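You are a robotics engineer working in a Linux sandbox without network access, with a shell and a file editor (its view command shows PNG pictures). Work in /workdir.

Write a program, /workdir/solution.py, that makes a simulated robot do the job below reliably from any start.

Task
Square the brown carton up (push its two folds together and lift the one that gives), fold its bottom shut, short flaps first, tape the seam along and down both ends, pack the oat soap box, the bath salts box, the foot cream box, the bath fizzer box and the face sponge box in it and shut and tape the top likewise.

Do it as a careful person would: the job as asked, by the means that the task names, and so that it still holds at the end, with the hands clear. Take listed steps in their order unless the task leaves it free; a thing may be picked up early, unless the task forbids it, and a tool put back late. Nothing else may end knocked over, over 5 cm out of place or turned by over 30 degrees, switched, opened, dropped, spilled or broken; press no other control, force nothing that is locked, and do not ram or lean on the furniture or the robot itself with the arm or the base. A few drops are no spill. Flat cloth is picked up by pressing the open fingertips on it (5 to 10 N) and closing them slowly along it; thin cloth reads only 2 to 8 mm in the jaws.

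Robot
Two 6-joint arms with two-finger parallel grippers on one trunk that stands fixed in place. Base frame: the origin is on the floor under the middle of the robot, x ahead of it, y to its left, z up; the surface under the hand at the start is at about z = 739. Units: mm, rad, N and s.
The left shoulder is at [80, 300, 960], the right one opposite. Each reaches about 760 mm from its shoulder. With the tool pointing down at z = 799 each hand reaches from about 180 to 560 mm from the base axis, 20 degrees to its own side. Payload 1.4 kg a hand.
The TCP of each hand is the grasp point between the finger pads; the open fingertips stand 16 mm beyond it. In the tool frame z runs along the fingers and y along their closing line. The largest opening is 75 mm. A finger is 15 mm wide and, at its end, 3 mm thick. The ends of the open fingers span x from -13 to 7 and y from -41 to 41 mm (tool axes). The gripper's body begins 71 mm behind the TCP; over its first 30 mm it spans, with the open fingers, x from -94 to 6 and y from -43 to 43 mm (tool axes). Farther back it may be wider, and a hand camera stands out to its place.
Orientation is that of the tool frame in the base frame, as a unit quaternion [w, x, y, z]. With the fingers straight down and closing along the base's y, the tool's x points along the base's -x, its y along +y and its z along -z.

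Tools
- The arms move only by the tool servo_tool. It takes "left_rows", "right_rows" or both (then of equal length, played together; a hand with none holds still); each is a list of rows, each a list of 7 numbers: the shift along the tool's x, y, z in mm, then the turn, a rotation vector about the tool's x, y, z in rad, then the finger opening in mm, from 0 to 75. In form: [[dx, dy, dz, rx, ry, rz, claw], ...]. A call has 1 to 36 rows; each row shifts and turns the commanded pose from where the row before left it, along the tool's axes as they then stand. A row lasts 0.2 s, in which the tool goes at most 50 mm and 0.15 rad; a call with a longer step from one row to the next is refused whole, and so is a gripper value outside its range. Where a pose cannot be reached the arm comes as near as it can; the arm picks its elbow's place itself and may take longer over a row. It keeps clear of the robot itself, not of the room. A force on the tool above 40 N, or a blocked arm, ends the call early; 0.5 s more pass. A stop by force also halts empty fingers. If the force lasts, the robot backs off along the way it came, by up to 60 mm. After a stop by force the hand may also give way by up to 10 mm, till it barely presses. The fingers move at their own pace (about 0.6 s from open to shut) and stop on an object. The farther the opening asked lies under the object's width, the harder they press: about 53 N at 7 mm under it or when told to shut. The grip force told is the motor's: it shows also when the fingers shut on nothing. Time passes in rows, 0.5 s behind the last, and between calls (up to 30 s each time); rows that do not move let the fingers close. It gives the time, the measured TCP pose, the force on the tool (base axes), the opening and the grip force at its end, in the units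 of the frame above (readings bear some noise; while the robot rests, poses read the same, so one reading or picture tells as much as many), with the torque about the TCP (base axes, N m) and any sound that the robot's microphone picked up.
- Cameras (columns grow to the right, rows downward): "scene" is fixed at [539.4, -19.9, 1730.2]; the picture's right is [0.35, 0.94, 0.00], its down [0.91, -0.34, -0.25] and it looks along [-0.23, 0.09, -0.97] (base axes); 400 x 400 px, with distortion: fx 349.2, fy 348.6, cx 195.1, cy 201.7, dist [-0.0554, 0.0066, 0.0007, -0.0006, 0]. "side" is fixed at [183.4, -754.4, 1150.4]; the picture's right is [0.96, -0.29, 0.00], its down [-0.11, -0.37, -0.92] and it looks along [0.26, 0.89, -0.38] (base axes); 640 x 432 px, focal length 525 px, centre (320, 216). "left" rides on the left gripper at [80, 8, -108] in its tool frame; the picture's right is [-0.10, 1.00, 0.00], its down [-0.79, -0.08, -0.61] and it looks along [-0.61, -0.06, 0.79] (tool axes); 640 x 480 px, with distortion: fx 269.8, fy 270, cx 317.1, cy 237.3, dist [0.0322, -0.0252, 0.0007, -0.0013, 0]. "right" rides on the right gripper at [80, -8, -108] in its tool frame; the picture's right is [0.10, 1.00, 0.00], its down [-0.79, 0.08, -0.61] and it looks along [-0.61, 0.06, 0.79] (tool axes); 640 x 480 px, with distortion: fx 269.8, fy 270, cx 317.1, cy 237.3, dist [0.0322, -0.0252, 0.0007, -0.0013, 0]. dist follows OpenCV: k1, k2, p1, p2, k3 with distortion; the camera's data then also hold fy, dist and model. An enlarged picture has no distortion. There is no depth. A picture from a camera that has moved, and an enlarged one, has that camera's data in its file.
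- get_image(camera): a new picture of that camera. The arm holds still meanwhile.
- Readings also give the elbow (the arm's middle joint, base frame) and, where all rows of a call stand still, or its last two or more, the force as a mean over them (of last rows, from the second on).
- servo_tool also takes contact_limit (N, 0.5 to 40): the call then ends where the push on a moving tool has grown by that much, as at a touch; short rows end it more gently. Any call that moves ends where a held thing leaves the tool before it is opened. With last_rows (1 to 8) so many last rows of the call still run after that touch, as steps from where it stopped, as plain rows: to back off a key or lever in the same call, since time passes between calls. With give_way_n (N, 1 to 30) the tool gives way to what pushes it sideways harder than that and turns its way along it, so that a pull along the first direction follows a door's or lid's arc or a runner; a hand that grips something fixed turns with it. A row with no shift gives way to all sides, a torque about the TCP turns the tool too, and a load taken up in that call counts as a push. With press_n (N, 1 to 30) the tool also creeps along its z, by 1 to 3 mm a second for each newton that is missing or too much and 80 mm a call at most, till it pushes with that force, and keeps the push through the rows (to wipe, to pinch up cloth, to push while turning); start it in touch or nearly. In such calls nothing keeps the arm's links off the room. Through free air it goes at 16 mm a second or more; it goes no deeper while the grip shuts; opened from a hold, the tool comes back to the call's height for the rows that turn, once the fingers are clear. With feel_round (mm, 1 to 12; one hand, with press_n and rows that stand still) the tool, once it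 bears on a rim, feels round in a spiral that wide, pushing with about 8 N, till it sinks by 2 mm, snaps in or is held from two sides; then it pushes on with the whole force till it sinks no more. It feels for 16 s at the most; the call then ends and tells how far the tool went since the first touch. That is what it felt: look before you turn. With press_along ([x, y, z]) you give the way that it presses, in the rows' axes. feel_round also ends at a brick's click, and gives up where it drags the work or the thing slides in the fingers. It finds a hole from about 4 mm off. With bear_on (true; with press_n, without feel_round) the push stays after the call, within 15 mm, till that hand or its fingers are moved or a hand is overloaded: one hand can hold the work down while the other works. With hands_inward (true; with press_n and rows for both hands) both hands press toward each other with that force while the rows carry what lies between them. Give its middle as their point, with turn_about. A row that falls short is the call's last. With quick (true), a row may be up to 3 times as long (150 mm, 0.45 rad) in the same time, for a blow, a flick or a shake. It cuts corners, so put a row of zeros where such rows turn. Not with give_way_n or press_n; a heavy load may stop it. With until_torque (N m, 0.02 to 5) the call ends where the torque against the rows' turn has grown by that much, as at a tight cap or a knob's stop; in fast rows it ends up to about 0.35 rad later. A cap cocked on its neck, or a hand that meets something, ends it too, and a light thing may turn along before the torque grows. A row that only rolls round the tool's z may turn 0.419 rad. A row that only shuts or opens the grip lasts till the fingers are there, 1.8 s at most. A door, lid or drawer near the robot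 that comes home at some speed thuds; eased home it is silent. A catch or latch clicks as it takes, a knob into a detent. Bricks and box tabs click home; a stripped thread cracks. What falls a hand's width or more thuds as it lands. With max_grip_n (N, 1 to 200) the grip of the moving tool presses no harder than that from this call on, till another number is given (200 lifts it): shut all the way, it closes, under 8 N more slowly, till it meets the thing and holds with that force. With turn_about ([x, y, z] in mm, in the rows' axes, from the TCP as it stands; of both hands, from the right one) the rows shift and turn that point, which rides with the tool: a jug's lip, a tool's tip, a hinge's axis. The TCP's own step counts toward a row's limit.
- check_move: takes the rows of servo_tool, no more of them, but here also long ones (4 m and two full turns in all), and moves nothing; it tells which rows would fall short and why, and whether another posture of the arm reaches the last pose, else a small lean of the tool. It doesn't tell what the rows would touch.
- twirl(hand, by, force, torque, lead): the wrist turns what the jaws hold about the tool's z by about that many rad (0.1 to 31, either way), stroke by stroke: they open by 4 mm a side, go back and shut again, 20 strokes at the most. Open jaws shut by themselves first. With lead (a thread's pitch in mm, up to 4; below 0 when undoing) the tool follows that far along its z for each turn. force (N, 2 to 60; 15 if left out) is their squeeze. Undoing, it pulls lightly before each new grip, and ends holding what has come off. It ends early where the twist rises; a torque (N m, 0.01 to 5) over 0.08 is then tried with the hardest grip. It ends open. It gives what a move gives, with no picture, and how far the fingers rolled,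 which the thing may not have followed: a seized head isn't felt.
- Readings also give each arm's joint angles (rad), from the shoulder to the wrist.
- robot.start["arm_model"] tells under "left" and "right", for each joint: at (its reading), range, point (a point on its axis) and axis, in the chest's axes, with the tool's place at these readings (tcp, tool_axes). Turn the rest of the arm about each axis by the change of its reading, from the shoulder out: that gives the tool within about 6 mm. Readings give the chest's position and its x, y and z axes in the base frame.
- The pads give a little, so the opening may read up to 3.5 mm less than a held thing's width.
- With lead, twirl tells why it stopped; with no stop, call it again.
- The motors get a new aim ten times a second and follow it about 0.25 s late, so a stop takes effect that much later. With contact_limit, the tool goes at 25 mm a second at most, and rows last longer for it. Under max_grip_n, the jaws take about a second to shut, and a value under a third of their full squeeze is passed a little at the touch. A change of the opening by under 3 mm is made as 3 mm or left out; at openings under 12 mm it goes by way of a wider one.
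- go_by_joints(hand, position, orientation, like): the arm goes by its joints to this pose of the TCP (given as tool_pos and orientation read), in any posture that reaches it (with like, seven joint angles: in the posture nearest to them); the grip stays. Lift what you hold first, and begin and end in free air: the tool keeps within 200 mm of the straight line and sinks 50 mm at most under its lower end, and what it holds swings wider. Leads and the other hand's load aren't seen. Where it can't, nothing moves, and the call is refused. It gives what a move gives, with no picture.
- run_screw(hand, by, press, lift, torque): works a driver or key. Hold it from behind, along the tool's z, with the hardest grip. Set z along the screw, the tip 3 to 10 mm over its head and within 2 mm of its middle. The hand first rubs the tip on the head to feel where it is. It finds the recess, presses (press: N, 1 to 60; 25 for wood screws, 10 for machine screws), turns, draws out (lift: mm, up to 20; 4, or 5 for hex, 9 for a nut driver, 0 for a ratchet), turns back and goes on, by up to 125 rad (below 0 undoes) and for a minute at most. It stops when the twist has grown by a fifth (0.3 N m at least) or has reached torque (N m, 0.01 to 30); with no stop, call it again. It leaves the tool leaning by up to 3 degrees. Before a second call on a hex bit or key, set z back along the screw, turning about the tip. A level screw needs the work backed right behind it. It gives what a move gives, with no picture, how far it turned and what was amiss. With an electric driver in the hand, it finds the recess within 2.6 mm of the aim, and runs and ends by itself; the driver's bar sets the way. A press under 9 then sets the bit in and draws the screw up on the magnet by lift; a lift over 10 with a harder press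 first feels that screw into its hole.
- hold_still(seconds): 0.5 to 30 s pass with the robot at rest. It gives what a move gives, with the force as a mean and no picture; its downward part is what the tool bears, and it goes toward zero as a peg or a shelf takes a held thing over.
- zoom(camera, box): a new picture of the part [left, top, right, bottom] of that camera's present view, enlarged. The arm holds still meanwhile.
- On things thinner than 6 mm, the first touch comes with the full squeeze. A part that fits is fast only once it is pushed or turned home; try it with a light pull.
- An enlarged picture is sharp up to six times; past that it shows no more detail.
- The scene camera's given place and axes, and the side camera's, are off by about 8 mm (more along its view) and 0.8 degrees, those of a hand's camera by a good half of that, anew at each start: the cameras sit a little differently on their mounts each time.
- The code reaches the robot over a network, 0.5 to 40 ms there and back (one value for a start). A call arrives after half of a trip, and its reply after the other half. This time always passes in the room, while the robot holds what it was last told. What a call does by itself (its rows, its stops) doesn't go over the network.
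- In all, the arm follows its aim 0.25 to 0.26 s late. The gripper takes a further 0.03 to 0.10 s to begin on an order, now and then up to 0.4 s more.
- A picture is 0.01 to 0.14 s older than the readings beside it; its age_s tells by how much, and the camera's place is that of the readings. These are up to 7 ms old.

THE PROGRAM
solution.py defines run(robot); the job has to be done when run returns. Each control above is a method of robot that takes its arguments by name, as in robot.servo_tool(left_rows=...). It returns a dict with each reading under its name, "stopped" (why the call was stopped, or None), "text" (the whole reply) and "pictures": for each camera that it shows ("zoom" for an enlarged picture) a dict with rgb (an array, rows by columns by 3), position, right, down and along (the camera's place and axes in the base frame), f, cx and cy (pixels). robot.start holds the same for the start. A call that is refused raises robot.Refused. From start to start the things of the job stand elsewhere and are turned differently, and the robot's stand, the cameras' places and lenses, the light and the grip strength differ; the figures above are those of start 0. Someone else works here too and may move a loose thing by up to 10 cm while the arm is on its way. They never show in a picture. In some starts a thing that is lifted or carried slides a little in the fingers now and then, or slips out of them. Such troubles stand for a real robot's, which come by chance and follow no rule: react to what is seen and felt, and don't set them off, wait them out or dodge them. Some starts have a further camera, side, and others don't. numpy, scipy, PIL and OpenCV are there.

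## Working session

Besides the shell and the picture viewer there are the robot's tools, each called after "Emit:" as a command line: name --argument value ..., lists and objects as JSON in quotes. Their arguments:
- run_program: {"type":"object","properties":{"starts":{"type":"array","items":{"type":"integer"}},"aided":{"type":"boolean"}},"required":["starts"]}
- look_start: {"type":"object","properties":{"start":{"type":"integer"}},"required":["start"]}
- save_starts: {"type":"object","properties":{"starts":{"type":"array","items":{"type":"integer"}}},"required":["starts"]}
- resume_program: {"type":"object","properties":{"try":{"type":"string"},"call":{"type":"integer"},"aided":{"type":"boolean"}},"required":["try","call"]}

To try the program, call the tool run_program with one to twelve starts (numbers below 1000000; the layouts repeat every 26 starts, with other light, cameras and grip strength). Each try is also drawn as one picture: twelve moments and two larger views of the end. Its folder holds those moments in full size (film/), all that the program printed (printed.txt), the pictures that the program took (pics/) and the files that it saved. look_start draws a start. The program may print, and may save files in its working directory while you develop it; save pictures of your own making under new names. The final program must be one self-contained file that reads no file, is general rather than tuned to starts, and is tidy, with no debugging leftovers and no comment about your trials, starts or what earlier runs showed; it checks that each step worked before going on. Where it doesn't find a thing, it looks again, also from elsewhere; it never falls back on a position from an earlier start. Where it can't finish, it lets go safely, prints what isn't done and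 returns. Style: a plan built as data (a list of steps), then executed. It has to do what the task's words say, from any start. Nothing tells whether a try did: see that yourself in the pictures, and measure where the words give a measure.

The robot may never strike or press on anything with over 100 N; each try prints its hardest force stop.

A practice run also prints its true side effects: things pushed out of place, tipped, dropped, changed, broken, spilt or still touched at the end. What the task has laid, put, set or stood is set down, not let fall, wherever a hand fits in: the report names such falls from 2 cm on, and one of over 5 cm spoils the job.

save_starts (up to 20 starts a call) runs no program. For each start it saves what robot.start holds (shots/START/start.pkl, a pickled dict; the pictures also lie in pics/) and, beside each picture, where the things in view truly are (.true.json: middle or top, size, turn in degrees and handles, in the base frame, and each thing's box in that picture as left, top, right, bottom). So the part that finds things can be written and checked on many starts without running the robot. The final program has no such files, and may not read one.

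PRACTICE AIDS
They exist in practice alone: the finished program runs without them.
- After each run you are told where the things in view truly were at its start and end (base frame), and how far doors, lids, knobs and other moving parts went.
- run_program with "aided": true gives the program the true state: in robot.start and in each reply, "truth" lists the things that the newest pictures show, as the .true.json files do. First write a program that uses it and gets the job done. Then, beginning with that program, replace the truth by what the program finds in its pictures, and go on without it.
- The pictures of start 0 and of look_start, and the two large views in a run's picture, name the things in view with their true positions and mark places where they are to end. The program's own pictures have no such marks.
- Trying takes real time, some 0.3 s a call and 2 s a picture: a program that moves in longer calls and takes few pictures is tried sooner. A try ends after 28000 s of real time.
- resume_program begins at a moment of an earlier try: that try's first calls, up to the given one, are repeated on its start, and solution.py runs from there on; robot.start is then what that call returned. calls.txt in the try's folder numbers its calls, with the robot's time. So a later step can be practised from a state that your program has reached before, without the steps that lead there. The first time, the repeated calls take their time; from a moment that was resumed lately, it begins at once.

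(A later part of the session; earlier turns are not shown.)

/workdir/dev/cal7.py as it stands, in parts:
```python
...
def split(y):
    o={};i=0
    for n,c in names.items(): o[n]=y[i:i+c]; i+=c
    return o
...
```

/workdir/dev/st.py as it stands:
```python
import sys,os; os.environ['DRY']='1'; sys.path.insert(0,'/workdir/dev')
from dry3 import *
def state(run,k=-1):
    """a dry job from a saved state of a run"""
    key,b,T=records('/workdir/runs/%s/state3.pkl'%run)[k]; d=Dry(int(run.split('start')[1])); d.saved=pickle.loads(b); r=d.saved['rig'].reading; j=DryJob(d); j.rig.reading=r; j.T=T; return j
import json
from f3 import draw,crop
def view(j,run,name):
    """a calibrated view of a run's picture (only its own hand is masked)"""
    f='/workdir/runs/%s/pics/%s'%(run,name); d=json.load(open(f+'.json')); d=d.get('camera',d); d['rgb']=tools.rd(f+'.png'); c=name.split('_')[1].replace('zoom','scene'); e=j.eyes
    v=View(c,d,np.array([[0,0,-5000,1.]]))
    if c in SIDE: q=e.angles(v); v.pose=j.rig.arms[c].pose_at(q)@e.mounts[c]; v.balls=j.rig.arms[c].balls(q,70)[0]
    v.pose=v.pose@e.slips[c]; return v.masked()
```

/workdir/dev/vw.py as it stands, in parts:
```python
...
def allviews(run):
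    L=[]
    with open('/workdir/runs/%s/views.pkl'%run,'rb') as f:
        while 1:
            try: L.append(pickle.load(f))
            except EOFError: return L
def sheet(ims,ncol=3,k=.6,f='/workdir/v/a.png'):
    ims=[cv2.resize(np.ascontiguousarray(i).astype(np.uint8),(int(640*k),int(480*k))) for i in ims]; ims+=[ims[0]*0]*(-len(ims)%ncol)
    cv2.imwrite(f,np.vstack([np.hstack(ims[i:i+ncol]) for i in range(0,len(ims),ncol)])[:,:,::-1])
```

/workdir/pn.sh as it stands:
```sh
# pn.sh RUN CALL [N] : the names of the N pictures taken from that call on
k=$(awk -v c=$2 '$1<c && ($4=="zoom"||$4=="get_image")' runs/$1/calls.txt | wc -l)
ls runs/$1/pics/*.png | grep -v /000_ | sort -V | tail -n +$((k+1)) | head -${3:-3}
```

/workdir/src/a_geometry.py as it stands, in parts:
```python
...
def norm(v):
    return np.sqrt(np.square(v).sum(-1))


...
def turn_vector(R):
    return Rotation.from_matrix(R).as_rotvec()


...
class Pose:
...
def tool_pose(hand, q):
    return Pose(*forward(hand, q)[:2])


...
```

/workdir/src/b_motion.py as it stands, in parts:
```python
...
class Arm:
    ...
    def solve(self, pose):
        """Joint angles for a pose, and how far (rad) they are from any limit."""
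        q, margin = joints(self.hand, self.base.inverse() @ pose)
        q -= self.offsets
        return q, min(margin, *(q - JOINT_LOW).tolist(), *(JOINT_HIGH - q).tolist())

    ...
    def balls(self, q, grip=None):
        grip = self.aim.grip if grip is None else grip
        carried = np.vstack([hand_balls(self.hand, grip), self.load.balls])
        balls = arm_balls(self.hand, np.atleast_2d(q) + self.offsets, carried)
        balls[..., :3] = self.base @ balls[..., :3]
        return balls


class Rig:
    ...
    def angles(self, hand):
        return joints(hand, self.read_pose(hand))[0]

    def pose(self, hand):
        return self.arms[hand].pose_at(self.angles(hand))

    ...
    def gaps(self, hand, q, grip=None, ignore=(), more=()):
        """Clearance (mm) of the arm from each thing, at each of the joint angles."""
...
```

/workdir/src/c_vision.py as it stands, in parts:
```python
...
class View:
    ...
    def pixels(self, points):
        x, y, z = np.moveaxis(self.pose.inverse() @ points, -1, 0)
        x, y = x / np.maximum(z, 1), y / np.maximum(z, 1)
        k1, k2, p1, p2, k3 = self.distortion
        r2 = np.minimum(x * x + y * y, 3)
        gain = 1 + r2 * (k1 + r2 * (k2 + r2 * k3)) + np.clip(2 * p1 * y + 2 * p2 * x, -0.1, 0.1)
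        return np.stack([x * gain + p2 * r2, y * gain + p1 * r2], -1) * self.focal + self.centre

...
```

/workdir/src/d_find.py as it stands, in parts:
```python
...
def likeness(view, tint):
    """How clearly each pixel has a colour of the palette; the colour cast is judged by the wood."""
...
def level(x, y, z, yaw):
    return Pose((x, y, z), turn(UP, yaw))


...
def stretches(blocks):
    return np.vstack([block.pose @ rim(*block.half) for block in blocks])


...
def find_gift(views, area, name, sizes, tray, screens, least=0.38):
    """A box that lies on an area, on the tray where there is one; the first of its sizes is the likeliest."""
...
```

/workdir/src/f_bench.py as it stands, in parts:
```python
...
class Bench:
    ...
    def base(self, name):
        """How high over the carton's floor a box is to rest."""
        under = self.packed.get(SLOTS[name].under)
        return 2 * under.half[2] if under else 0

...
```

```bash
cd /workdir && cat dev/vw.py; sed -n '/^def spot/,/^def fit_reel/p' src/d_find.py; sed -n '/^class Tracer/,/^def /p' src/d_find.py src/c_vision.py
```

```text
from st import *
def allviews(run):
    L=[]
    with open('/workdir/runs/%s/views.pkl'%run,'rb') as f:
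        while 1:
            try: L.append(pickle.load(f))
            except EOFError: return L
def sheet(ims,ncol=3,k=.6,f='/workdir/v/a.png'):
    ims=[cv2.resize(np.ascontiguousarray(i).astype(np.uint8),(int(640*k),int(480*k))) for i in ims]; ims+=[ims[0]*0]*(-len(ims)%ncol)
    cv2.imwrite(f,np.vstack([np.hstack(ims[i:i+ncol]) for i in range(0,len(ims),ncol)])[:,:,::-1])
def spot(views, tint, area, height, size, screens=()):
    """Where over an area most of a tint is seen at a height, and how much."""
    points = area.pose @ ground(-area.half, area.half, area.half[2] + height, 5)
    like = ndimage.uniform_filter(consensus(views, tint, points, screens)[0], int(size / 5))
    return points.reshape(-1, 3)[like.argmax()], like.max()


def find_gift(views, area, name, sizes, tray, screens, least=0.38):
    """A box that lies on an area, on the tray where there is one; the first of its sizes is the likeliest."""
    place, amount = spot(views, name, area, 4 + sizes[0][2] / 2, 30, screens)
    tracer, found = Tracer(views, name, screens), None
    for size in sizes if amount > 0.8 * least else ():
        for rise in (3, -4):
            guess = Pose(place + (rise + (size - sizes[0])[2] / 2) * UP)
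            pose, support = tracer.locate(solid(size), guess, 60, range(0, 180, 10))
            if not tray or (np.abs(tray.pose.inverse() @ pose.p) < tray.half + 8)[:2].all():
                break
        support *= min(1, 3 * len(tracer.support(solid(size)(pose))) / len(rim(*size / 2)))
        find_gift.support = support  # DEV
        if support > least:
            found, least = Block(pose, size / 2), support + 0.04
    return found


def find_gun(views, table, guess=None):
    """The tape gun, near a guess or anywhere on the table."""
    if guess:
        rough, reach, yaws, least = guess @ Pose(HUB), 36, range(-15, 16, 3), 0.55
    else:
        place, amount = spot(views, "tape gun", table, 35 + HUB[2], 55)
        rough, reach, yaws, least = Pose(place), 12, range(-180, 180, 3), 0.33 if amount > 0.4 else 1
    tracer = Tracer(views, "tape gun")
    hub, support = tracer.locate(lambda hub: gun_shape(hub @ Pose(-HUB)), rough, reach, yaws)
    gun = hub @ Pose(-HUB)
    handle, _ = consensus(views, "tape gun", gun @ (HANDLE + np.outer(range(-50, 51, 10), EX)))
    find_gun.support = support, handle.mean()  # DEV
    return gun if support > least and (guess or handle.mean() > 0.3) else None


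def find_tray(views, size, guess):
    pose, _ = Tracer(views, "wood").locate(solid(size), guess, 48, range(0, 180, 4))
    return solid(size)(pose)[0]


def find_leaflet(views, table):
    sheet = solid((298, 420, 0))
    guess = table.pose @ Pose(table.half * (-1, 1, 1) + (500, -550, 130), turn(EY, -60))
    for reach, swing in ((80, 12), (200, 40)):
        pose, support = Tracer(views).locate(sheet, guess, reach, range(-swing, swing + 1, 4), 10)
        if support > 0.55:
            break
    return Block(pose.back(25), vec(150, 212, 28))


def flat_shape(flat):
    """The flat carton and the two slots between its upper flaps."""
    slots = [Block(flat @ Pose((-35, s * 88, 4)), 37 * EY) for s in (-1, 1)]
    return [Block(flat, vec(186, 126, 4))] + slots


class Carton(namedtuple("Carton", "pose flaps below skew", defaults=((0,) * 4, 0, 0))):
    """The carton. Its x runs along the long walls, its z to the end that is worked on.

    The flaps there go round from +x (short, long, short, long), in degrees inward;
    below is the angle of those at the other end, and skew how far it is from square.
    """

    @property
    def top(self):
        return self.pose @ Pose(51 * UP)

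    @property
    def foot(self):
        """How far it reaches from its middle to the end that is not worked on."""
        return 53 if self.below else 126

    @property
    def flat(self):
        """The pose that the lying carton would have if it were pressed flat."""
        return self.pose @ lying(Pose(), 90 - self.skew).pose.inverse()

    @property
    def is_flat(self):
        return self.skew == 90

    @property
    def is_upright(self):
        return self.pose.R[2, 2] > 0.9

    @property
    def is_shut(self):
        return min(self.flaps[1::2]) > 80

    def at(self, pose):
        """The carton at a pose; once it has stood, it takes the end to the robot's left for its +x."""
        if pose.R[1, 0] > 0 or not (self.below or self.is_upright):
            return self._replace(pose=pose)
        return self._replace(pose=pose @ level(0, 0, 0, 180), flaps=self.flaps[2:] + self.flaps[:2])

    def moved(self, move):
        """The carton shifted along x and y, and turned."""
        return self._replace(pose=Pose(self.pose.p + (*move[:2], 0), turn(UP, move[2]) @ self.pose.R))

    def course(self, last, steps):
        return [self._replace(pose=self.pose.toward(last, t)) for t in np.linspace(0, 1, steps + 1)]

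    def bent(self, k, angle):
        return self._replace(flaps=(*self.flaps[:k], angle, *self.flaps[k + 1:]))

    def bounds(self):
        low, high = self.foot, 54 + 72 * cos(min(90, *np.abs(self.flaps)))
        half = vec(114 + 72 * sin(self.skew) ** 2, 4 + 75 * cos(self.skew), (high + low) / 2)
        return Block(self.pose @ Pose(UP * (high - low) / 2), half)

    def panels(self):
        """Four walls, four flaps at the end that is worked on, four at the other."""
        short = turn(UP, -self.skew)
        sides = [Pose(112 * EX, short), level(*short @ EY * 77, 90)]
        sides = [self.pose @ level(0, 0, 0, yaw) @ side for yaw in (0, 180) for side in sides]
        halves = [vec(0, 77, 47), vec(0, 112, 51)] * 2
        panels = list(map(Block, sides, halves))
        for s, angles in ((1, self.flaps), (-1, [self.below] * 4)):
            for side, half, angle in zip(sides, halves, angles):
                hinge = side @ Pose(s * half[2] * UP, turn(EY, -s * angle))
                panels.append(Block(hinge @ Pose(s * 37.5 * UP), vec(0, half[1] - 3, 37.5)))
        return panels


def lying(flat, angle):
    """The flat carton, opened till its short walls stand at an angle."""
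    return Carton(flat @ Pose((75 * cos(angle) - 75, 0, 72 * sin(angle)), axes(-EY, -EX)), skew=90 - angle)


def find_carton(tracer, guess, reach):
    """The carton that fits best near a guess, and how clearly its edges show.

    A wide search allows for more skew, and for a foot that rests on something.
    """
    def merit(carton):
        return (tracer.support(carton.panels()) - 0.3).sum()

    def flap_merit(k, angle):
        panels = carton.bent(k, angle).panels()
        pose, half = panels[4 + k]
        return tracer.cut_edge(Block(pose @ Pose(half * UP), half * EY), panels) - abs(angle - guess.flaps[k]) / 40

    def refined(carton, tilt=0):
        def changed(x):
            pose = Pose(carton.pose.p + x[:3], Rotation.from_rotvec(np.radians(x[3:6])).as_matrix() @ carton.pose.R)
            return Carton(pose, tuple(carton.flaps + x[7:]), carton.below, carton.skew + x[6])
        return changed(tracer.refine(lambda x: changed(x).panels(), [8, 8, 2 * tilt, tilt, tilt, 5, 3] + 4 * [0 if carton.is_shut else 3]))

    wide = reach > NEAR
    yaws = range(-(reach // 12) * 4, reach // 3 + 1, 4)
    if guess.is_flat:
        pose, support = tracer.locate(flat_shape, guess.flat, reach, yaws, 8)
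        return lying(pose, 0), min(support + 0.03, tracer.support(flat_shape(pose), [1, 2]).mean() + 0.08)

    def searched(rough, *span):
        poses = tracer.search(lambda pose: rough._replace(pose=pose).panels(), rough.pose, *span)
        return [rough._replace(pose=pose) for pose in poses]

    carton = max(map(refined, searched(guess, reach, yaws, 8)), key=merit)
    if guess.is_upright and not guess.below and guess.flaps[1] < 30:
        skewed = [searched(carton._replace(skew=skew), 32, (-2, 2), 4, 1)[0] for skew in range(-21, 29, 7)]
        carton = max(carton, refined(max(skewed, key=merit)), key=merit)
    if guess.is_upright and not guess.is_shut:
        for k in (1, 3, 0, 2)[:4 if max(guess.flaps[1::2]) < 30 else 2]:
            angles = carton.flaps[k], *range(-21, 64 if k % 2 else 94, 3)
            carton = carton.bent(k, max(angles, key=functools.partial(flap_merit, k)))
        carton = refined(carton)
    return carton, tracer.support((refined(carton, 3) if wide else carton).panels()).mean()


def bare_spots(views, carton):
    """The number of places along the seam and down both ends that are seen to have no tape.

    The tape is redder than the card beside it, or brighter where it glares.
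    """
    seam = [(x, 0, 2) for x in range(-100, 101, 20)] + [(x, 0, -z) for x in (-114, 114) for z in (16, 30)]
    normals = np.array([UP if z > 0 else np.sign(x) * EX for x, _, z in seam]) @ carton.pose.R.T
    points = carton.top @ (np.array(seam)[:, None] + np.outer((-12, 12, -45, 45), EY))
    contrasts = np.full(len(seam), np.nan)
    for view in views:
        colours = sample(cv2.blur(tones(view, 10), (3, 3)), view.pixels(points))
        red, _, blue = (colours[:, :2] - colours[:, 2:].mean(1, keepdims=True)).T
        shown = view.sees(points).all(1) & ((unit(view.pose.p - points[:, 0]) * normals).sum(1) > 0.35)
        contrasts[shown] = np.fmax(contrasts, np.maximum(red - blue, red).min(0))[shown]
    bare_spots.contrasts = contrasts  # DEV
    return (contrasts < 0.1).sum()
class Tracer:
    """Lays the edges of blocks over those in some views; with a tint, their outline over its outline."""

    def __init__(self, views, tint=None, screens=()):
        self.views, self.tint, self.screens, self.fields = views, tint, list(screens), []
        for view in views:
            if tint:
                image = cv2.morphologyEx(likeness(view, tint), cv2.MORPH_CLOSE, np.ones((5, 5)))
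                if tint != "wood":
                    image[ndimage.binary_erosion(ndimage.binary_fill_holes(image > 0.5))] = 1
                image = cv2.GaussianBlur(image, None, 1)[..., None] / 3
            else:
                image = tones(view) / 1.7
            down, right = np.gradient(image, axis=(0, 1))
            doubled = np.square(right + 1j * down).sum(-1)
            slope = np.sqrt(np.abs(doubled)).astype(np.float32) + 1e-6
            field = doubled / slope / np.hypot(cv2.dilate(slope, np.ones((5, 5))), 0.025)
            self.fields.append(np.dstack([field.real, field.imag]).astype(np.float32))

    def shown(self, blocks):
        """Each view, its edge field, its pixels to a mm, and the stretches that it shows."""
        ends = stretches(blocks)
        for view, field in zip(self.views, self.fields):
            chosen = in_sight(view, ends.mean(1), blocks + self.screens) & view.sees(ends).all(1)
            chosen &= norm(np.diff(view.pixels(ends), axis=1))[:, 0] > 3
            if self.tint:
                beyond = ends.mean(1) + unit(ends.mean(1) - view.pose.p)
                chosen &= (np.abs(blocks[0].pose.inverse() @ beyond) > blocks[0].half).any(1)
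            if chosen.any():
                yield view, field, view.focal[0] / norm(ends.mean((0, 1)) - view.pose.p), chosen

    @staticmethod
    def response(field, ends, count):
        """How much of an edge runs between each two pixels."""
        a, b = ends[..., 0, :], ends[..., 1, :]
        x, y = np.moveaxis(unit(b - a + 1e-6), -1, 0)
        mean = sum(sample(field, a + (b - a) * (k + 0.5) / count) for k in range(count)) / count
        return mean[..., 0] * (y * y - x * x) - mean[..., 1] * 2 * x * y

    def search(self, shape, pose, reach, yaws, step=6, keep=3):
        """The best few poses within reach of a guess, for shape(pose)."""
        shifts = ground((-reach, -reach), (reach + 1, reach + 1), 0, step)
        scores, blurred = np.zeros((len(yaws), *shifts.shape[:2])), {}
        for score, yaw in zip(scores, yaws):
            blocks = shape(Pose(pose.p, turn(UP, yaw) @ pose.R))
            for view, field, scale, chosen in self.shown(blocks):
                if view not in blurred:
                    blur = 0.5 * step * scale
                    blurred[view] = math.hypot(blur, 1.3) * (cv2.GaussianBlur(field, None, blur)
                                                             - cv2.GaussianBlur(field, None, 4 * blur))
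                ends = stretches(blocks)[chosen] + shifts[:, :, None, None]
                score += (self.response(blurred[view], view.pixels(ends), 2)
                          * view.sees(ends.mean(-2))).sum(-1)
        peaks = np.argwhere(scores == ndimage.maximum_filter(scores, 5))
        peaks = sorted(peaks, key=lambda k: -scores[tuple(k)])[:keep]
        return [Pose(pose.p + shifts[i, j], turn(UP, yaws[k]) @ pose.R) for k, i, j in peaks]

    def scan(self, blocks, reach):
        """For each view the shown stretches, their normals, and their pixels and responses up to so many mm aside."""
        ends = stretches(blocks)
        for view, field, scale, chosen in self.shown(blocks):
            pixels = view.pixels(ends[chosen])
            normal = unit(pixels[:, 1] - pixels[:, 0])[:, ::-1] * (1, -1)
            offsets = np.linspace(-reach, reach, 2 * int(2 * reach * scale) + 3) * scale
            moved = pixels + (offsets[:, None, None] * normal)[:, :, None]
            yield view, chosen, normal / scale, moved.mean(2), self.response(field, moved, 6)

    def snap(self, blocks, reach):
        """For the stretches in each view, the nearest clear edge within so many mm."""
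        for view, chosen, normal, pixels, response in self.scan(blocks, reach):
            weight = 1 - 0.4 * np.linspace([-1], [1], len(response)) ** 2
            best = (response * weight).argmax(0), np.arange(len(normal))
            yield view, chosen, pixels[best], normal, np.maximum(response[best], 0)

    def cut_edge(self, line, screens):
        """How much speaks for a cut edge of the board along a line: a straight edge, and the flutes in it."""
        self.screens, before, total = screens, self.screens, 0
        along = np.arange(-8 * FLUTE, 8 * FLUTE, FLUTE / 6)
        for view, chosen, _, _, response in self.scan([line], 3):
            aside = np.outer(range(-4, 5), unit(np.cross(line.pose.R[:, 1], line.pose.p - view.pose.p)))
            green = np.log(view.colours(line.pose @ np.outer(along, EY) + aside[:, None])[..., 1] + 10.0)
            flutes = np.abs((green * np.exp(2j * np.pi * along / FLUTE)).mean(1)).max()
            total += (response - 0.25).sum(1).max() + 50 * chosen.mean() * max(0, flutes - 0.02)
        self.screens = before
        return total

    def support(self, blocks, part=slice(None)):
        """The clearness of the edges along all shown stretches of the blocks, or of a part of them."""
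        owner = np.concatenate([np.full(len(rim(*b.half)), k) for k, b in enumerate(blocks)])
        wanted = np.isin(owner, np.arange(len(blocks))[part])
        return np.concatenate([[0]] + [clear[wanted[chosen]] for _, chosen, _, _, clear in self.snap(blocks, 3)])

    def refine(self, shape, spread):
        """The numbers with which the edges of shape(numbers) fit best."""
        x = np.zeros(len(spread))
        for reach in (20, 12, 6, 4, 3) if self.tint else (8, 6, 4, 3):
            found = list(self.snap(shape(x), reach))

            def errors(x):
                middles = stretches(shape(x)).mean(1)
                return np.concatenate([[0]] + [((view.pixels(middles[chosen]) - at) * normal).sum(1)[clear > 0.25]
                                               for view, chosen, at, normal, clear in found])

            x = adjust(errors, vec(*spread), (reach, 0.7 * reach), x)
        return x

    def locate(self, shape, guess, reach, yaws, step=6):
        """The level pose near a guess that fits shape(pose) best, and its support."""
        found = []
        for rough in self.search(shape, guess, reach, yaws, step):
            def placed(x):
                return Pose(rough.p + (x[0], x[1], 0), turn(UP, x[2]) @ rough.R)
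            found.append(placed(self.refine(lambda x: shape(placed(x)), (8, 8, 6))))
        best = max(found, key=lambda pose: (norm(pose.p - guess.p) < 1.5 * reach, self.support(shape(pose)).sum()))
        return best, self.support(shape(best)).mean()


def solid(size):
```

```bash
cd /workdir/dev && cat > s133.py <<'E'
from vw import *
L=allviews('122_start133'); S=[l for l in L if 'salts' in str(l[0])]
print([(l[0],len(l[1])) for l in S], len(S[0]))
j=state('122_start133',9)
l=S[1]; v=l[1][0]; print(v.pose.p.round(), v.pose.R[:,2].round(2))
import inspect; print(inspect.getsource(draw))
T=j.T['bath salts box'] if 'bath salts box' in j.T else None; print(T and T['centre'])
im=v.rgb.copy()
def dr(im,v,b,c):
    for e in v.pixels(stretches([b])): cv2.line(im,tuple(e[0].astype(int)),tuple(e[1].astype(int)),c,1)
h=GIFTS['bath salts box']/2; z=j.rig.blocks['bath salts box'].pose.p[2]
dr(im,v,Block(level(650,282,z,92),h),(255,0,0)); dr(im,v,Block(level(625,264,z,91),h),(0,255,0))
lk=np.dstack([255*likeness(v,'bath salts box')]*3)
sheet([im,lk],2,1)
E
python3 s133.py
```

```text
[('bath salts box', 9), ('bath salts box', 1), ('bath salts box', 4), ('bath salts box', 3), ('bath salts box', 1), ('bath salts box', 4), ('bath salts box', 3), ('bath salts box', 1), ('bath salts box', 4), ('bath salts box', 3), ('bath salts box', 1), ('bath salts box', 4), ('bath salts box', 3), ('bath salts box', 4), ('bath salts box', 3), ('bath salts box', 1)] 7
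[613. 336. 960.] [ 0.1 -0.5 -0.9]
def draw(v,blocks,im=None,k=1,col=(0,255,255)):
    im=cv2.resize(v.rgb,None,fx=k,fy=k,interpolation=cv2.INTER_CUBIC) if im is None else im; E=stretches(blocks)
    for a,b in (v.pixels(E[in_sight(v,E.mean(1),blocks)])+.5)*k-.5: cv2.line(im,tuple(np.int32((a*.8+b*.2)*16)),tuple(np.int32((b*.8+a*.2)*16)),col,1,cv2.LINE_AA,4)
    return im

[625.0, 264.0, 758.0]
```

View /workdir/v/a.png

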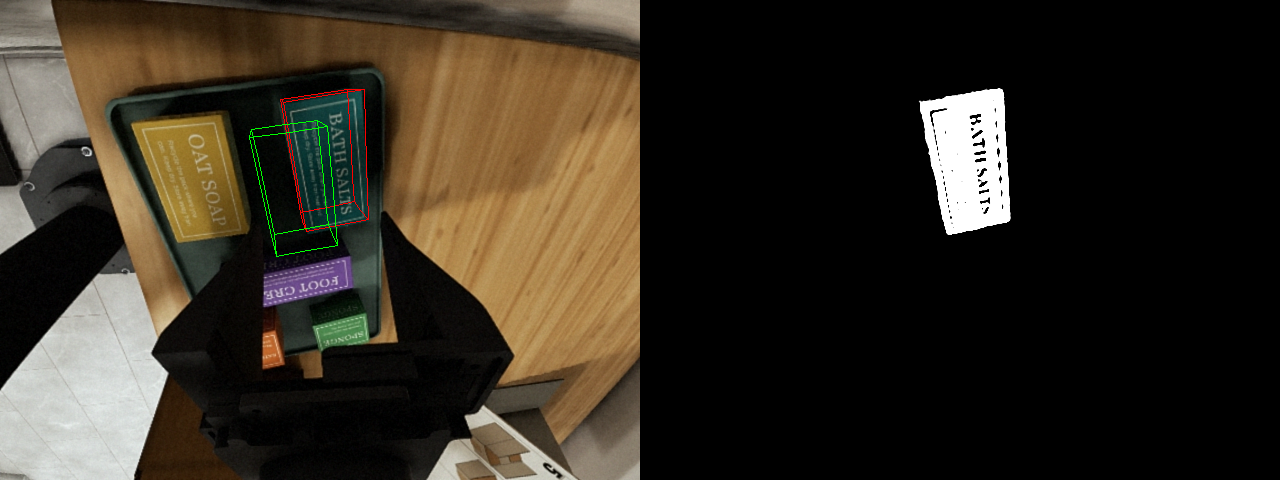

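```bash
cd /workdir && sed -n '/^class Eyes/,$p' src/c_vision.py; sed -n '/^def joints/,/^def /p' src/a_geometry.py; sed -n 548,556p runs/122_start133/calls.txt
```

```text
class Eyes:
    """The cameras. For each it keeps the given mount and how the true one differs from that."""

    HOME = vec(0, 0.3, 1.58, 1.26, 1.57, 0)

    def __init__(self, rig):
        self.rig = rig
        first = {c: self.view(c, rig.robot.start["pictures"][c]) for c in ("scene", *SIDE)}
        self.scene = first["scene"]
        self.mounts = {h: rig.read_pose(h).inverse() @ first[h].given for h in SIDE}
        self.slips = {c: Pose() for c in first}

    def view(self, camera, picture):
        rig = self.rig
        balls = [arm.balls(rig.angles(h), round(rig.width(h)))[0] for h, arm in rig.arms.items()]
        return View(camera, picture, np.vstack(balls))

    def angles(self, view):
        return joints(view.camera, view.given @ self.mounts[view.camera].inverse())[0]

    def look(self, camera, at=None, span=400):
        """A new view; with a point to look at, an enlarged one about so many mm wide."""
        if at is None:
            picture = self.rig.robot.get_image(camera=camera)["pictures"][camera]
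        else:
            half = int(min(span / 2 * self.scene.focal[0] / norm(at - self.scene.pose.p),
                           *self.scene.size / 2))
            u, v = np.clip(self.scene.pixels(at), half, self.scene.size - half).astype(int).tolist()
            box = [u - half, v - half, u + half, v + half]
            picture = self.rig.robot.zoom(camera=camera, box=box)["pictures"]["zoom"]
        view = self.view(camera, picture)
        if camera in SIDE:
            view.pose = self.rig.arms[camera].pose_at(self.angles(view)) @ self.mounts[camera]
        view.pose = view.pose @ self.slips[camera]
        return view.masked()

    def peer(self, hand, target, distance, slants=(0, 35), near=()):
        """Point a hand's camera at a target, if possible at a slant from the vertical within a range."""
        mount = self.mounts[hand]

        def over(R, least, most):
            sight = R @ mount.R @ unit((0, -0.35, 1))
            place = target - sight * distance - R @ mount.p
            if cos(most) <= -sight[2] <= cos(least) and place[0] > 190:
                return {hand: [Aim(Pose(place, R), 75, ZERO, near)]}

        for limits in (slants, (0, 65)):
            if paths := self.rig.best(over, [(R, *limits) for R in TURNS], least=0.05)[2]:
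                return self.rig.travel(hand, paths[hand][0])
        self.rig.park(hand)

    def watch(self, target, span=460, hands=SIDE):
        """Views of a place from the scene camera and, from beside its sight, the empty hands."""
        way = self.scene.pose.p - target
        sight = Block(Pose(target + way / 2, axes(way, EX)), vec(span / 3, span / 3, norm(way) / 2))
        hands = [h for h in hands if not self.rig.arms[h].load.weight]
        for h in sorted(hands, key=lambda h: norm(self.rig.pose(h).p - target)):
            self.peer(h, target, span, (30, 65), [sight])
        return [self.look("scene", target, span), *map(self.look, hands)]

    def overlook(self, target):
        """Views of a place from straight over it, and from the nearer hand's resting place."""
        hand = "left" if target[1] > 0 else "right"
        self.peer(hand, target, 330, (0, 25))
        views = [self.look(hand)]
        self.rig.park(hand)
        return [*views, self.look(hand), self.look("scene", target)]

    def calibrate(self, views, height):
        """Correct arms, cameras and views so that the views agree; gives the table's height."""
        i, j, rays_i, rays_j = matches(views, height)
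        angles = [self.angles(v) if v.camera in SIDE else None for v in views]
        spread = np.concatenate([[12], [4, 4, 8] + [0.008] * 3, [2.5, 2.5, 5, 0.004, 0.004, 0.004] * 2,
                                 [0.008, 0.012, 0.025, 0.06, 0.03, 0.06] * 2, ([3] * 3 + [0.01] * 3) * 2,
                                 [0.002] * 6 * len(views)])

        def unpack(x):
            parts = x[1:].reshape(-1, 6)
            self.slips = dict(zip(("scene", *SIDE), map(nudge, parts[:3])))
            for (h, arm), offsets, base in zip(self.rig.arms.items(), parts[3:5], parts[5:7]):
                home, bent = forward(h, [self.HOME, self.HOME + offsets])[0]
                arm.offsets, arm.base = offsets, Pose(home) @ nudge(base) @ Pose(-bent)
            for view, q, play in zip(views, angles, parts[7:]):
                c = view.camera
                pose = view.given if q is None else self.rig.arms[c].pose_at(q + play) @ self.mounts[c]
                view.pose = pose @ self.slips[c]
            return np.array([v.pose.p for v in views]), np.array([v.pose.R for v in views])

        def meet(x):
            """How far (pixels) each pair of rays is from meeting, and from doing so on the table."""
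            p, R = unpack(x)
            a, b = np.einsum("nij,nj->ni", R[i], rays_i), np.einsum("nij,nj->ni", R[j], rays_j)
            normal, by_a, by_b = np.cross(a, b), np.cross(p[j] - p[i], a), np.cross(p[j] - p[i], b)
            far_a, far_b = ((by * normal).sum(1) / norm(normal) ** 2 for by in (by_b, by_a))
            points = (p[i] + far_a[:, None] * a + p[j] + far_b[:, None] * b) / 2
            return (400 * (by_a * b).sum(1) / np.hypot(norm(by_a), norm(by_b)),
                    400 * (points[:, 2] - height - x[0]) * norm(normal) / np.hypot(far_a, far_b), points)

        x = adjust(lambda x: meet(x)[0], spread * (np.arange(len(spread)) < 43), (60, 30, 15, 8, 4, 3))
        x = adjust(lambda x: meet(x)[0], spread, (4, 2, 1.5), x)
        apart, _, points = meet(x)
        good = np.abs(apart) < 1.5
        level = good & (np.abs(points[:, 2] - height) < 35)
        if level.sum() < 100:
            raise Failed("the cameras find too few marks in common")
        x[0] = np.percentile(points[level, 2], 25) - height
        used = np.concatenate([good, level])
        x = adjust(lambda x: np.concatenate(meet(x)[:2])[used], spread, (1.5, 1, 1, 1), x)
        unpack(x)
        self.x = x  # DEV
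        for h, arm in self.rig.arms.items():
            arm.aim = arm.aim._replace(pose=arm.pose_at(joints(h, arm.command)[0]))
        self.scene.pose = self.scene.given @ self.slips["scene"]
        return height + x[0]
def joints(hand, pose):
    """Joint angles for a tool pose, and a margin to the stretched and the folded arm."""
    s = -SIDE[hand]
    vx, vy, vz = (pose.p - pose.R @ WRIST_TO_TCP - SHOULDER * (1, -s, 1)).tolist()
    swing, radius = math.atan2(vy, vx), math.hypot(vx, vy)
    ahead, across, up = (turn(UP, -math.degrees(swing)) @ pose.R).tolist()
    a3 = math.atan2(up[2], ahead[2])
    a3 -= 2 * math.pi * (a3 > 2)
    out = [u * math.cos(a3) - a * math.sin(a3) for a, u in zip(ahead, up)]
    far, high = radius - 20 - WRIST_LINK * math.cos(a3), vz - WRIST_LINK * math.sin(a3)
    span = math.hypot(far, high)
    bend = math.acos((min(max(span, 20), 514) ** 2 - UPPER_ARM ** 2 - FOREARM ** 2) / (2 * UPPER_ARM * FOREARM))
    a1 = math.atan2(high, far) + math.atan2(FOREARM * math.sin(bend),
                                            UPPER_ARM + FOREARM * math.cos(bend))
    q = vec(s * swing, math.pi / 2 - a1, bend + ELBOW_BEND, a1 - bend - a3 - ELBOW_BEND,
            math.atan2(math.hypot(ahead[2], up[2]), s * across[2]), math.atan2(s * out[1], -out[0]))
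    return q, min(512 - span, radius - 90) / 150


def joint_torque(hand, q, point, force):
548 1230.5 s hold_still
549 1235.8 s servo_tool
550 1237.5 s servo_tool
551 1239.5 s servo_tool
552 1240.5 s hold_still
553 1240.5 s get_image
554 1240.6 s zoom
555 1240.6 s get_image
556 1240.6 s zoom
```

```bash
cd /workdir/dev && cat >> s133.py <<'E'
for l in S:
  for v in l[1]:
    if v.camera=='left':
        f=find_gift([v],Block(Pose((630,270,j.height)),vec(60,60,0)),'bath salts box',[2*h],j.rig.blocks['gift tray'],[])
        print(len(l[1]),j.eyes.angles(v).round(2).tolist(),v.pose.p.round(),f and (f.pose.p-T['centre']).round())
  if l is S[4]: break
print(np.degrees(j.rig.arms['left'].offsets).round(1),np.degrees(j.rig.arms['right'].offsets).round(1),UPPER_ARM,FOREARM)
print([x for x in S[1][2:] if not isinstance(x,dict)][:0])
for x in S[1][2:]:
    if isinstance(x,dict) and 'bath salts box' in x: print(x['bath salts box'] if isinstance(x['bath salts box'],dict) else '')
E
python3 s133.py | tail -n +9 | cut -c1-300; tail -12 ../runs/122_start133/printed.txt | cut -c1-200;  sed -n '/def note/,/def [a-m]/p' devjob.py | cut -c1-220 | head -40
```

```text
9 [0.74, 0.07, 2.17, 0.87, 2.35, -0.83] [ 293.  263. 1077.] [-1. -8.  1.]
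9 [0.1, -0.7, 2.09, 1.15, 1.57, 0.0] [ 107.  301. 1084.] [-6. -8.  1.]
9 [0.69, -0.39, 2.4, 0.35, 2.05, 0.51] [195. 173. 957.] None
1 [0.21, 1.17, 0.61, 1.11, 1.76, -1.37] [613. 336. 960.] [25. 18.  1.]
4 [0.94, 0.08, 1.75, 0.7, 1.76, -1.74] [ 416.   88. 1134.] None
4 [0.16, -0.26, 2.18, 0.64, 0.94, -0.75] [289. 313. 986.] None
3 [0.08, -0.48, 2.47, 0.26, 1.63, 0.04] [227. 293. 959.] [-1.  2.  1.]
1 [0.2, 1.18, 0.58, 1.12, 1.76, -1.38] [614. 342. 961.] [25. 20.  1.]
[-0.2  0.3 -0.2  6.4 -1.4  1. ] [ 0.1  0.4  0.  -2.   0.5  3.2] 264 252.2
[]
{'name': 'bath salts box', 'centre': [625.0, 264.0, 758.0], 'size': [90.0, 50.0, 38.0], 'yaw': -88.0, 'tilt': 0, 'foot_top_z': [739.0, 777.0]}

[1] a fingertip has slipped over its fold
[9] the bath salts box has been moved out of the hand's reach
[9] the bath salts box has been moved out of the hand's reach
[9] the bath salts box has been moved out of the hand's reach
[9] the bath salts box has been moved out of the hand's reach
[9] the arms have no room for packing the bath salts box
[9] the bath salts box has been moved out of the hand's reach
[9] STOPPED
last step 9
    def note(s,what,ease=None,option=None,views=None,**k):
        if ease is not None or option is not None: print(' ',what,'' if ease is None else '%.2f'%ease,short(option),'cpu%d'%(time.time()-s.t0) if DRY else '',flush=True)
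        if 'failed' in k:
            if not DRY:
                print('  tips',*[s.carton.top.inverse()@(s.rig.pose(h)@TIP) for h in SIDE if s.carton],[f.lineno for f in traceback.extract_tb(sys.exc_info()[2]) if 'g_job' in f.filename]); snap(s.rig,'#%d'%s.rig.robot.n
                views=[s.eyes.look('scene',s.carton and s.carton.pose.p),*map(s.eyes.look,SIDE)]
            s.left-=1
            if not s.left: raise Stop()
        if DRY: return
        if 'snap' in k: snap(s.rig,'#%d %s'%(s.rig.robot.n,what),[h for h,a in s.rig.arms.items() if a.aim.grip<70],k['snap'])
        if 'inside' in k:
            T=s.rig.robot.T; s.seenT={**getattr(s,'seenT',{}),**T}
            try: c=true_carton(T,1).pose
            except Exception: c=s.carton.pose+vec(-2,0,-1)
            print('   in:',*['%s %s %d'%(n.split()[1],(c.inverse()@T[n]['centre']).round().astype(int),wrap(T[n].get('yaw',0)-heading(c.R[:,0]),180)) for n in GIFTS if n in T and norm(c.p-T[n]['centre'])<120])
        if 'found' in k: print('   saw',what,compare(s,what,k['found']),flush=True)
        if views:
            with open('views.pkl','ab') as f: pickle.dump((what,views,s.rig.robot.T,s.carton,s.height,s.rig.blocks,{h:s.rig.pose(h) for h in SIDE}),f)
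    def do(s,first=0,last=None,tries=4):
```

```bash
cd /workdir/dev && cat > s133b.py <<'E'
from vw import *
L=allviews('122_start133'); S=[l for l in L if 'salts' in str(l[0])]
j=state('122_start133',9); l=S[1]; v=l[1][0]; T=l[2]
B={n:Block(level(*T[n]['centre'],T[n]['yaw']),vec(*T[n]['size'])/2) for n in GIFTS if n in T}
P0=v.pose; q=j.eyes.angles(v); a=j.rig.arms['left']
# top corners picked from the picture
def tops(b): return b.pose@(np.array([(1,1,1),(1,-1,1),(-1,-1,1),(-1,1,1)])*b.half)
for n,b in B.items(): print(n,b.pose.p,v.pixels(tops(b)).round().astype(int).tolist())
for n in B:
    f=find_gift([v],Block(Pose((*B[n].pose.p[:2],j.height)),vec(60,60,0)),n,[GIFTS[n]],j.rig.blocks['gift tray'],[],0.1); print(n,f and (f.pose.p-B[n].pose.p).round())
print('given',v.given.p,'pose',v.pose.p, 'model of given',(tool_pose('left',q)@j.eyes.mounts['left']).p, np.degrees(turn_vector(v.given.R.T@(tool_pose('left',q)@j.eyes.mounts['left']).R)))
print(np.degrees(turn_vector(j.eyes.slips['left'].R)),j.eyes.slips['left'].p, np.degrees(turn_vector(a.base.R)))
E
python3 s133b.py; sh ../pn.sh 122_start133 553 1
```

```text
oat soap box [535. 267. 755.] [[221, 255], [150, 264], [103, 152], [193, 146]]
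bath salts box [625. 264. 758.] [[338, 244], [277, 256], [249, 138], [326, 126]]
foot cream box [579. 167. 755.] [[202, 332], [188, 303], [322, 276], [326, 306]]
bath fizzer box [535. 101. 759.] [[210, 390], [194, 358], [249, 346], [260, 379]]
face sponge box [622.  90. 754.] [[295, 368], [286, 341], [338, 328], [343, 356]]
oat soap box [22. 15.  1.]
bath salts box [25. 18.  1.]
foot cream box [27. 16.  1.]
bath fizzer box [ 25. -37.   1.]
face sponge box [32. 11.  1.]
given [603.4 317.6 961.6] pose [612.7 335.8 960.2] model of given [603.4 317.6 961.6] [-0.  0.  0.]
[-0.2  0.3  0.3] [ -3.4  -5.7 -10.2] [ 0.5 -0.4  0.3]awk: fatal: cannot open file `runs/122_start133/calls.txt' for reading: No such file or directory
ls: cannot access 'runs/122_start133/pics/*.png': No such file or directory
```

```bash
cd /workdir/dev && cat > errq.py <<'E'
from vw import *
R=[]
for f in sorted(glob.glob('/workdir/runs/1[12][269]_start*/views.pkl')):
    run=f.split('/')[3]
    try: j=state(run,1); L=allviews(run)
    except Exception as e: continue
    for l in L:
        n=l[0]
        if n in GIFTS and len(l[1])==1 and n in l[2] and l[1][0].camera=='left' and norm((l[3].pose.p-l[2][n]['centre'])[:2])>110:
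            v=l[1][0]; c=vec(*l[2][n]['centre'])
            g=find_gift([v],Block(Pose((*c[:2],j.height)),vec(60,60,0)),n,[GIFTS[n]],l[5]['gift tray'],[])
            if g: R.append((run,n,j.eyes.angles(v),g.pose.p-c,np.degrees(j.rig.arms['left'].offsets),v.pose.p))
pickle.dump(R,open('/tmp/errq.pkl','wb'))
for r in sorted(R,key=lambda r:-norm(r[3][:2]))[:14]: print(r[0],r[1][5:10],r[2].round(2).tolist(),r[3].round(),r[4].round(1))
print('--')
for r in sorted(R,key=lambda r:r[2][2])[5:20]: print(r[0],r[1][5:10],r[2].round(2).tolist(),r[3].round(),r[4].round(1))
print(len(R),np.percentile([norm(r[3][:2]) for r in R],(50,90,97)))
E
time python3 errq.py
```

```text
122_start133 salts [0.2, 1.17, 0.61, 1.11, 1.76, -1.38] [25. 21.  1.] [-0.2  0.3 -0.2  6.4 -1.4  1. ]
122_start133 salts [0.2, 1.18, 0.58, 1.12, 1.76, -1.38] [25. 20.  1.] [-0.2  0.3 -0.2  6.4 -1.4  1. ]
122_start133 salts [0.2, 1.17, 0.6, 1.12, 1.75, -1.38] [25. 20.  1.] [-0.2  0.3 -0.2  6.4 -1.4  1. ]
122_start133 salts [0.2, 1.16, 0.62, 1.1, 1.75, -1.38] [24. 21.  1.] [-0.2  0.3 -0.2  6.4 -1.4  1. ]
122_start133 salts [0.21, 1.17, 0.61, 1.11, 1.76, -1.37] [25. 18.  1.] [-0.2  0.3 -0.2  6.4 -1.4  1. ]
116_start105 oap b [0.15, 1.0, 0.92, 0.81, 1.55, 1.57] [ 7. 10.  1.] [-0.1  0.7  0.3  3.2  0.9  0. ]
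122_start141 oap b [0.22, 1.06, 1.0, 0.25, 1.33, -0.7] [ 7. -9.  1.] [ 0.   0.2 -0.3  1.4 -1.4 -0.9]
122_start141 oap b [0.23, 1.22, 0.84, 0.24, 1.32, -0.71] [ 6. -9.  1.] [ 0.   0.2 -0.3  1.4 -1.4 -0.9]
122_start141 fizze [0.08, 0.94, 1.34, 0.08, 1.79, 0.21] [11. -0.  1.] [ 0.   0.2 -0.3  1.4 -1.4 -0.9]
122_start141 oap b [0.22, 1.06, 1.0, 0.25, 1.33, -0.7] [ 7. -8.  1.] [ 0.   0.2 -0.3  1.4 -1.4 -0.9]
116_start113 fizze [0.15, 1.07, 1.06, 0.29, 1.22, -0.33] [10. -4.  0.] [ 0.3  0.5  0.3 -0.2  2.3  0. ]
122_start141 fizze [0.08, 0.8, 1.44, 0.12, 1.8, 0.22] [10. -1.  1.] [ 0.   0.2 -0.3  1.4 -1.4 -0.9]
122_start141 fizze [0.08, 0.8, 1.44, 0.12, 1.8, 0.22] [10.  1.  1.] [ 0.   0.2 -0.3  1.4 -1.4 -0.9]
119_start120 fizze [-0.04, 0.8, 1.24, 0.75, 2.02, 1.0] [ 8.  5. -0.] [-0.1  0.2 -0.2  3.2 -1.1 -1.6]
--
119_start126 cream [0.16, 1.02, 0.82, 1.31, 1.56, 0.49] [0. 2. 1.] [ 0.  -0.1 -0.   0.   0.4  3.3]
119_start124 cream [0.37, 1.01, 0.84, 1.3, 1.58, -0.91] [1. 2. 2.] [-0.2  0.2 -0.2 -1.  -1.2  1. ]
122_start141 oap b [0.23, 1.22, 0.84, 0.24, 1.32, -0.71] [ 6. -9.  1.] [ 0.   0.2 -0.3  1.4 -1.4 -0.9]
116_start113 spong [0.44, 1.1, 0.88, 1.03, 2.03, -1.84] [ 2. -1.  0.] [ 0.3  0.5  0.3 -0.2  2.3  0. ]
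116_start113 spong [0.44, 1.1, 0.88, 1.03, 2.03, -1.84] [3. 0. 0.] [ 0.3  0.5  0.3 -0.2  2.3  0. ]
116_start105 oap b [0.15, 1.1, 0.89, 0.75, 1.56, 1.59] [6. 5. 1.] [-0.1  0.7  0.3  3.2  0.9  0. ]
116_start108 salts [0.08, 0.98, 0.9, 1.16, 1.39, 0.26] [ 3. -2.  1.] [ 0.2 -0.1  0.2  3.  -0.1 -1.8]
122_start129 spong [0.27, 0.96, 0.91, 1.3, 1.6, 0.3] [-1. -1. -0.] [-0.2  0.4  0.3 -2.4 -1.7  1.7]
116_start108 fizze [0.29, 1.13, 0.91, 0.29, 1.78, 0.26] [9. 1. 1.] [ 0.2 -0.1  0.2  3.  -0.1 -1.8]
116_start105 oap b [0.15, 1.0, 0.92, 0.81, 1.55, 1.57] [ 7. 10.  1.] [-0.1  0.7  0.3  3.2  0.9  0. ]
116_start105 oap b [0.15, 1.0, 0.92, 0.81, 1.55, 1.57] [5. 5. 1.] [-0.1  0.7  0.3  3.2  0.9  0. ]
116_start105 oap b [0.15, 1.0, 0.92, 0.81, 1.55, 1.57] [3. 2. 1.] [-0.1  0.7  0.3  3.2  0.9  0. ]
116_start111 fizze [0.28, 0.97, 0.92, 1.26, 1.55, -0.9] [ 0. -1.  2.] [ 0.1  0.2  0.3 -0.5  0.9 -2.6]
119_start126 cream [0.16, 1.04, 0.93, 1.18, 1.56, 0.49] [1. 2. 1.] [ 0.  -0.1 -0.   0.   0.4  3.3]
116_start121 oap b [-0.44, 0.96, 0.93, 1.26, 1.54, 0.06] [-0.  4.  1.] [ 0.1  0.1 -0.2 -0.1  1.5  1. ]
474 [2.4 6.6 9.6]
real	1m25.631s
user	1m15.411s
sys	0m3.825s
```

```bash
cd /workdir/dev && cat > s133c.py <<'E'
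from vw import *
L=allviews('122_start133'); j=state('122_start133',9); e=j.eyes; a=j.rig.arms['left']
x=e.x; P=x[1:].reshape(-1,6); print('h',x[0]); 
for k,n in enumerate(['scene','camL','camR','offL','offR','baseL','baseR']): print(n,(P[k]*(57.3 if 'off' in n else (1,1,1,57.3,57.3,57.3))).round(1))
V=L[0][1]
for v,p in zip(V,P[7:]):
    if v.camera=='left': print(e.angles(v).round(2).tolist(),(p*57.3).round(2).tolist())
seen=[]
for l in L:
  for v in l[1]:
    if v.camera=='left' and all(norm(e.angles(v)-s)>.3 for s in seen):
        o=[]
        for n in ('oat soap box','bath fizzer box','face sponge box'):
            if n in l[2]:
                c=vec(*l[2][n]['centre']); g=find_gift([v],Block(Pose((*c[:2],j.height)),vec(60,60,0)),n,[GIFTS[n]],j.rig.blocks['gift tray'],[],.5)
                if g: o.append((g.pose.p-c)[:2].round().astype(int).tolist())
        if o: seen.append(e.angles(v)); print(e.angles(v).round(2).tolist(),v.pose.p.round(),o)
E
python3 s133c.py
```

```text
h -6.175945942718059
scene [-1.2  8.4 -4.  -0.1 -0.4  0.3]
camL [ -3.4  -5.7 -10.2  -0.2   0.3   0.3]
camR [-2.7  0.4 -9.9 -0.6  0.1  0.2]
offL [-0.2  0.3 -0.2  6.4 -1.4  1. ]
offR [ 0.1  0.4  0.  -2.   0.5  3.2]
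baseL [ 1.  -0.5  2.4  0.5 -0.4  0.3]
baseR [ 3.7  1.2 -1.4  0.  -0.6  0.2]
[0.74, 0.07, 2.17, 0.87, 2.35, -0.83] [-0.11, 0.08, -0.13, -0.09, -0.2, 0.04]
[0.1, -0.7, 2.09, 1.15, 1.57, 0.0] [-0.08, -0.05, -0.07, 0.02, -0.06, 0.1]
[-0.03, 0.13, 2.53, -0.36, 1.13, 1.62] [0.01, 0.01, 0.02, 0.02, 0.07, 0.09]
[-0.01, 0.46, 1.96, 0.52, 0.68, 1.44] [-0.03, -0.06, 0.05, -0.01, 0.03, -0.04]
[1.0, 0.55, 0.99, 1.32, 1.82, 1.69] [-0.01, 0.07, 0.02, 0.05, 0.04, -0.08]
[0.84, 0.83, 0.81, 1.19, 1.72, -0.82] [0.13, 0.02, 0.12, 0.13, 0.02, 0.01]
[0.89, -0.07, 2.61, 0.01, 2.41, -1.79] [0.15, -0.05, 0.01, -0.08, -0.04, -0.1]
[0.24, 0.24, 1.27, 1.35, 1.21, -1.45] [-0.07, -0.04, -0.04, -0.04, 0.14, -0.01]
[0.74, 0.07, 2.17, 0.87, 2.35, -0.83] [ 293.  263. 1077.] [[6, 3]]
[0.1, -0.7, 2.09, 1.15, 1.57, 0.0] [ 107.  301. 1084.] [[5, 4], [3, 0]]
[-0.03, 0.13, 2.53, -0.36, 1.13, 1.62] [356. 167. 982.] [[4, 2], [3, 1], [3, 1]]
[-0.01, 0.46, 1.96, 0.52, 0.68, 1.44] [ 411.  183. 1045.] [[4, -1], [3, 1]]
[1.0, 0.55, 0.99, 1.32, 1.82, 1.69] [ 228. -133. 1093.] [[3, 2], [4, 3]]
[0.84, 0.83, 0.81, 1.19, 1.72, -0.82] [ 434.   77. 1043.] [[3, 0]]
[0.89, -0.07, 2.61, 0.01, 2.41, -1.79] [ 329.  205. 1052.] [[5, 2], [2, 1]]
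[0.24, 0.24, 1.27, 1.35, 1.21, -1.45] [ 442.  323. 1114.] [[3, -4], [4, -1]]
[0.69, -0.39, 2.4, 0.35, 2.05, 0.51] [195. 173. 957.] [[5, 2], [3, 0]]
[0.45, 0.26, 1.86, 0.27, 1.09, 0.07] [336. 150. 957.] [[4, -2], [2, -1]]
[0.41, -0.04, 2.03, 0.41, 1.07, -0.48] [331. 232. 981.] [[1, -4], [2, -4]]
[0.25, -0.09, 1.95, 0.63, 0.99, -0.11] [ 277.  238. 1027.] [[2, -4], [10, -7]]
[0.22, 0.25, 2.03, -0.13, 0.93, 1.04] [ 355.  120. 1012.] [[4, 1], [7, -2]]
[0.21, 1.17, 0.61, 1.11, 1.76, -1.37] [613. 336. 960.] [[22, 15], [32, 11]]
[0.94, 0.08, 1.75, 0.7, 1.76, -1.74] [ 416.   88. 1134.] [[4, 0]]
[0.08, -0.48, 2.47, 0.26, 1.63, 0.04] [227. 293. 959.] [[6, 4], [4, 2]]
[0.12, -0.55, 2.49, 0.32, 1.66, -0.46] [226. 354. 979.] [[7, 1], [5, 0]]
```

```bash
cd /workdir/dev && cat > s133d.py <<'E'
from vw import *
L=allviews('122_start133'); j=state('122_start133',9); e=j.eyes; a=j.rig.arms['left']
F=[l for l in L if l[0]=='failed'][1]; ims=[]; P=F[6]['left']; print(P.p,P.R[:,2])
q=a.solve(P)[0]
for v in (F[1][0],F[1][2]):
    im=v.rgb.copy(); print(v.camera,im.shape)
    for p,c in ((P@vec(0,35,16),(255,0,0)),(P@vec(0,-35,16),(255,0,0)),(P@e.mounts['left'].p,(0,255,255))): cv2.circle(im,tuple(v.pixels(p).astype(int)),4,c,-1)
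    for b in a.balls(q,70)[0]: cv2.circle(im,tuple(v.pixels(b[:3]).astype(int)),int(b[3]*v.focal[0]/norm(b[:3]-v.pose.p)),(0,255,0),1)
    ims.append(im)
print(j.rig.gaps('left',q,70).round().ravel(),list(j.rig.blocks))
sheet(ims,2,1)
E
python3 s133d.py; ls ../runs/122_start133/film
```

```text
[628.8 261.6 837.1] [ 0.2  0.1 -1. ]
scene (400, 400, 3)
right (480, 640, 3)
[ 43. 232.  82. 387.   9. 666. 540. 586.  70.  52.  38.  92. 114. 123. 146. 447. 262.] ['table', 'leaflet', 'wall', 'tape gun', 'handle', 'tape tray', 'gift tray', 'oat soap box', 'bath salts box', 'foot cream box', 'bath fizzer box', 'face sponge box', 'carton']
00_0s.png
01_56s.png
02_165s.png
03_264s.png
04_349s.png
05_497s.png
06_664s.png
07_804s.png
08_957s.png
09_1188s.png
10_1317s.png
11_1422s.png
```

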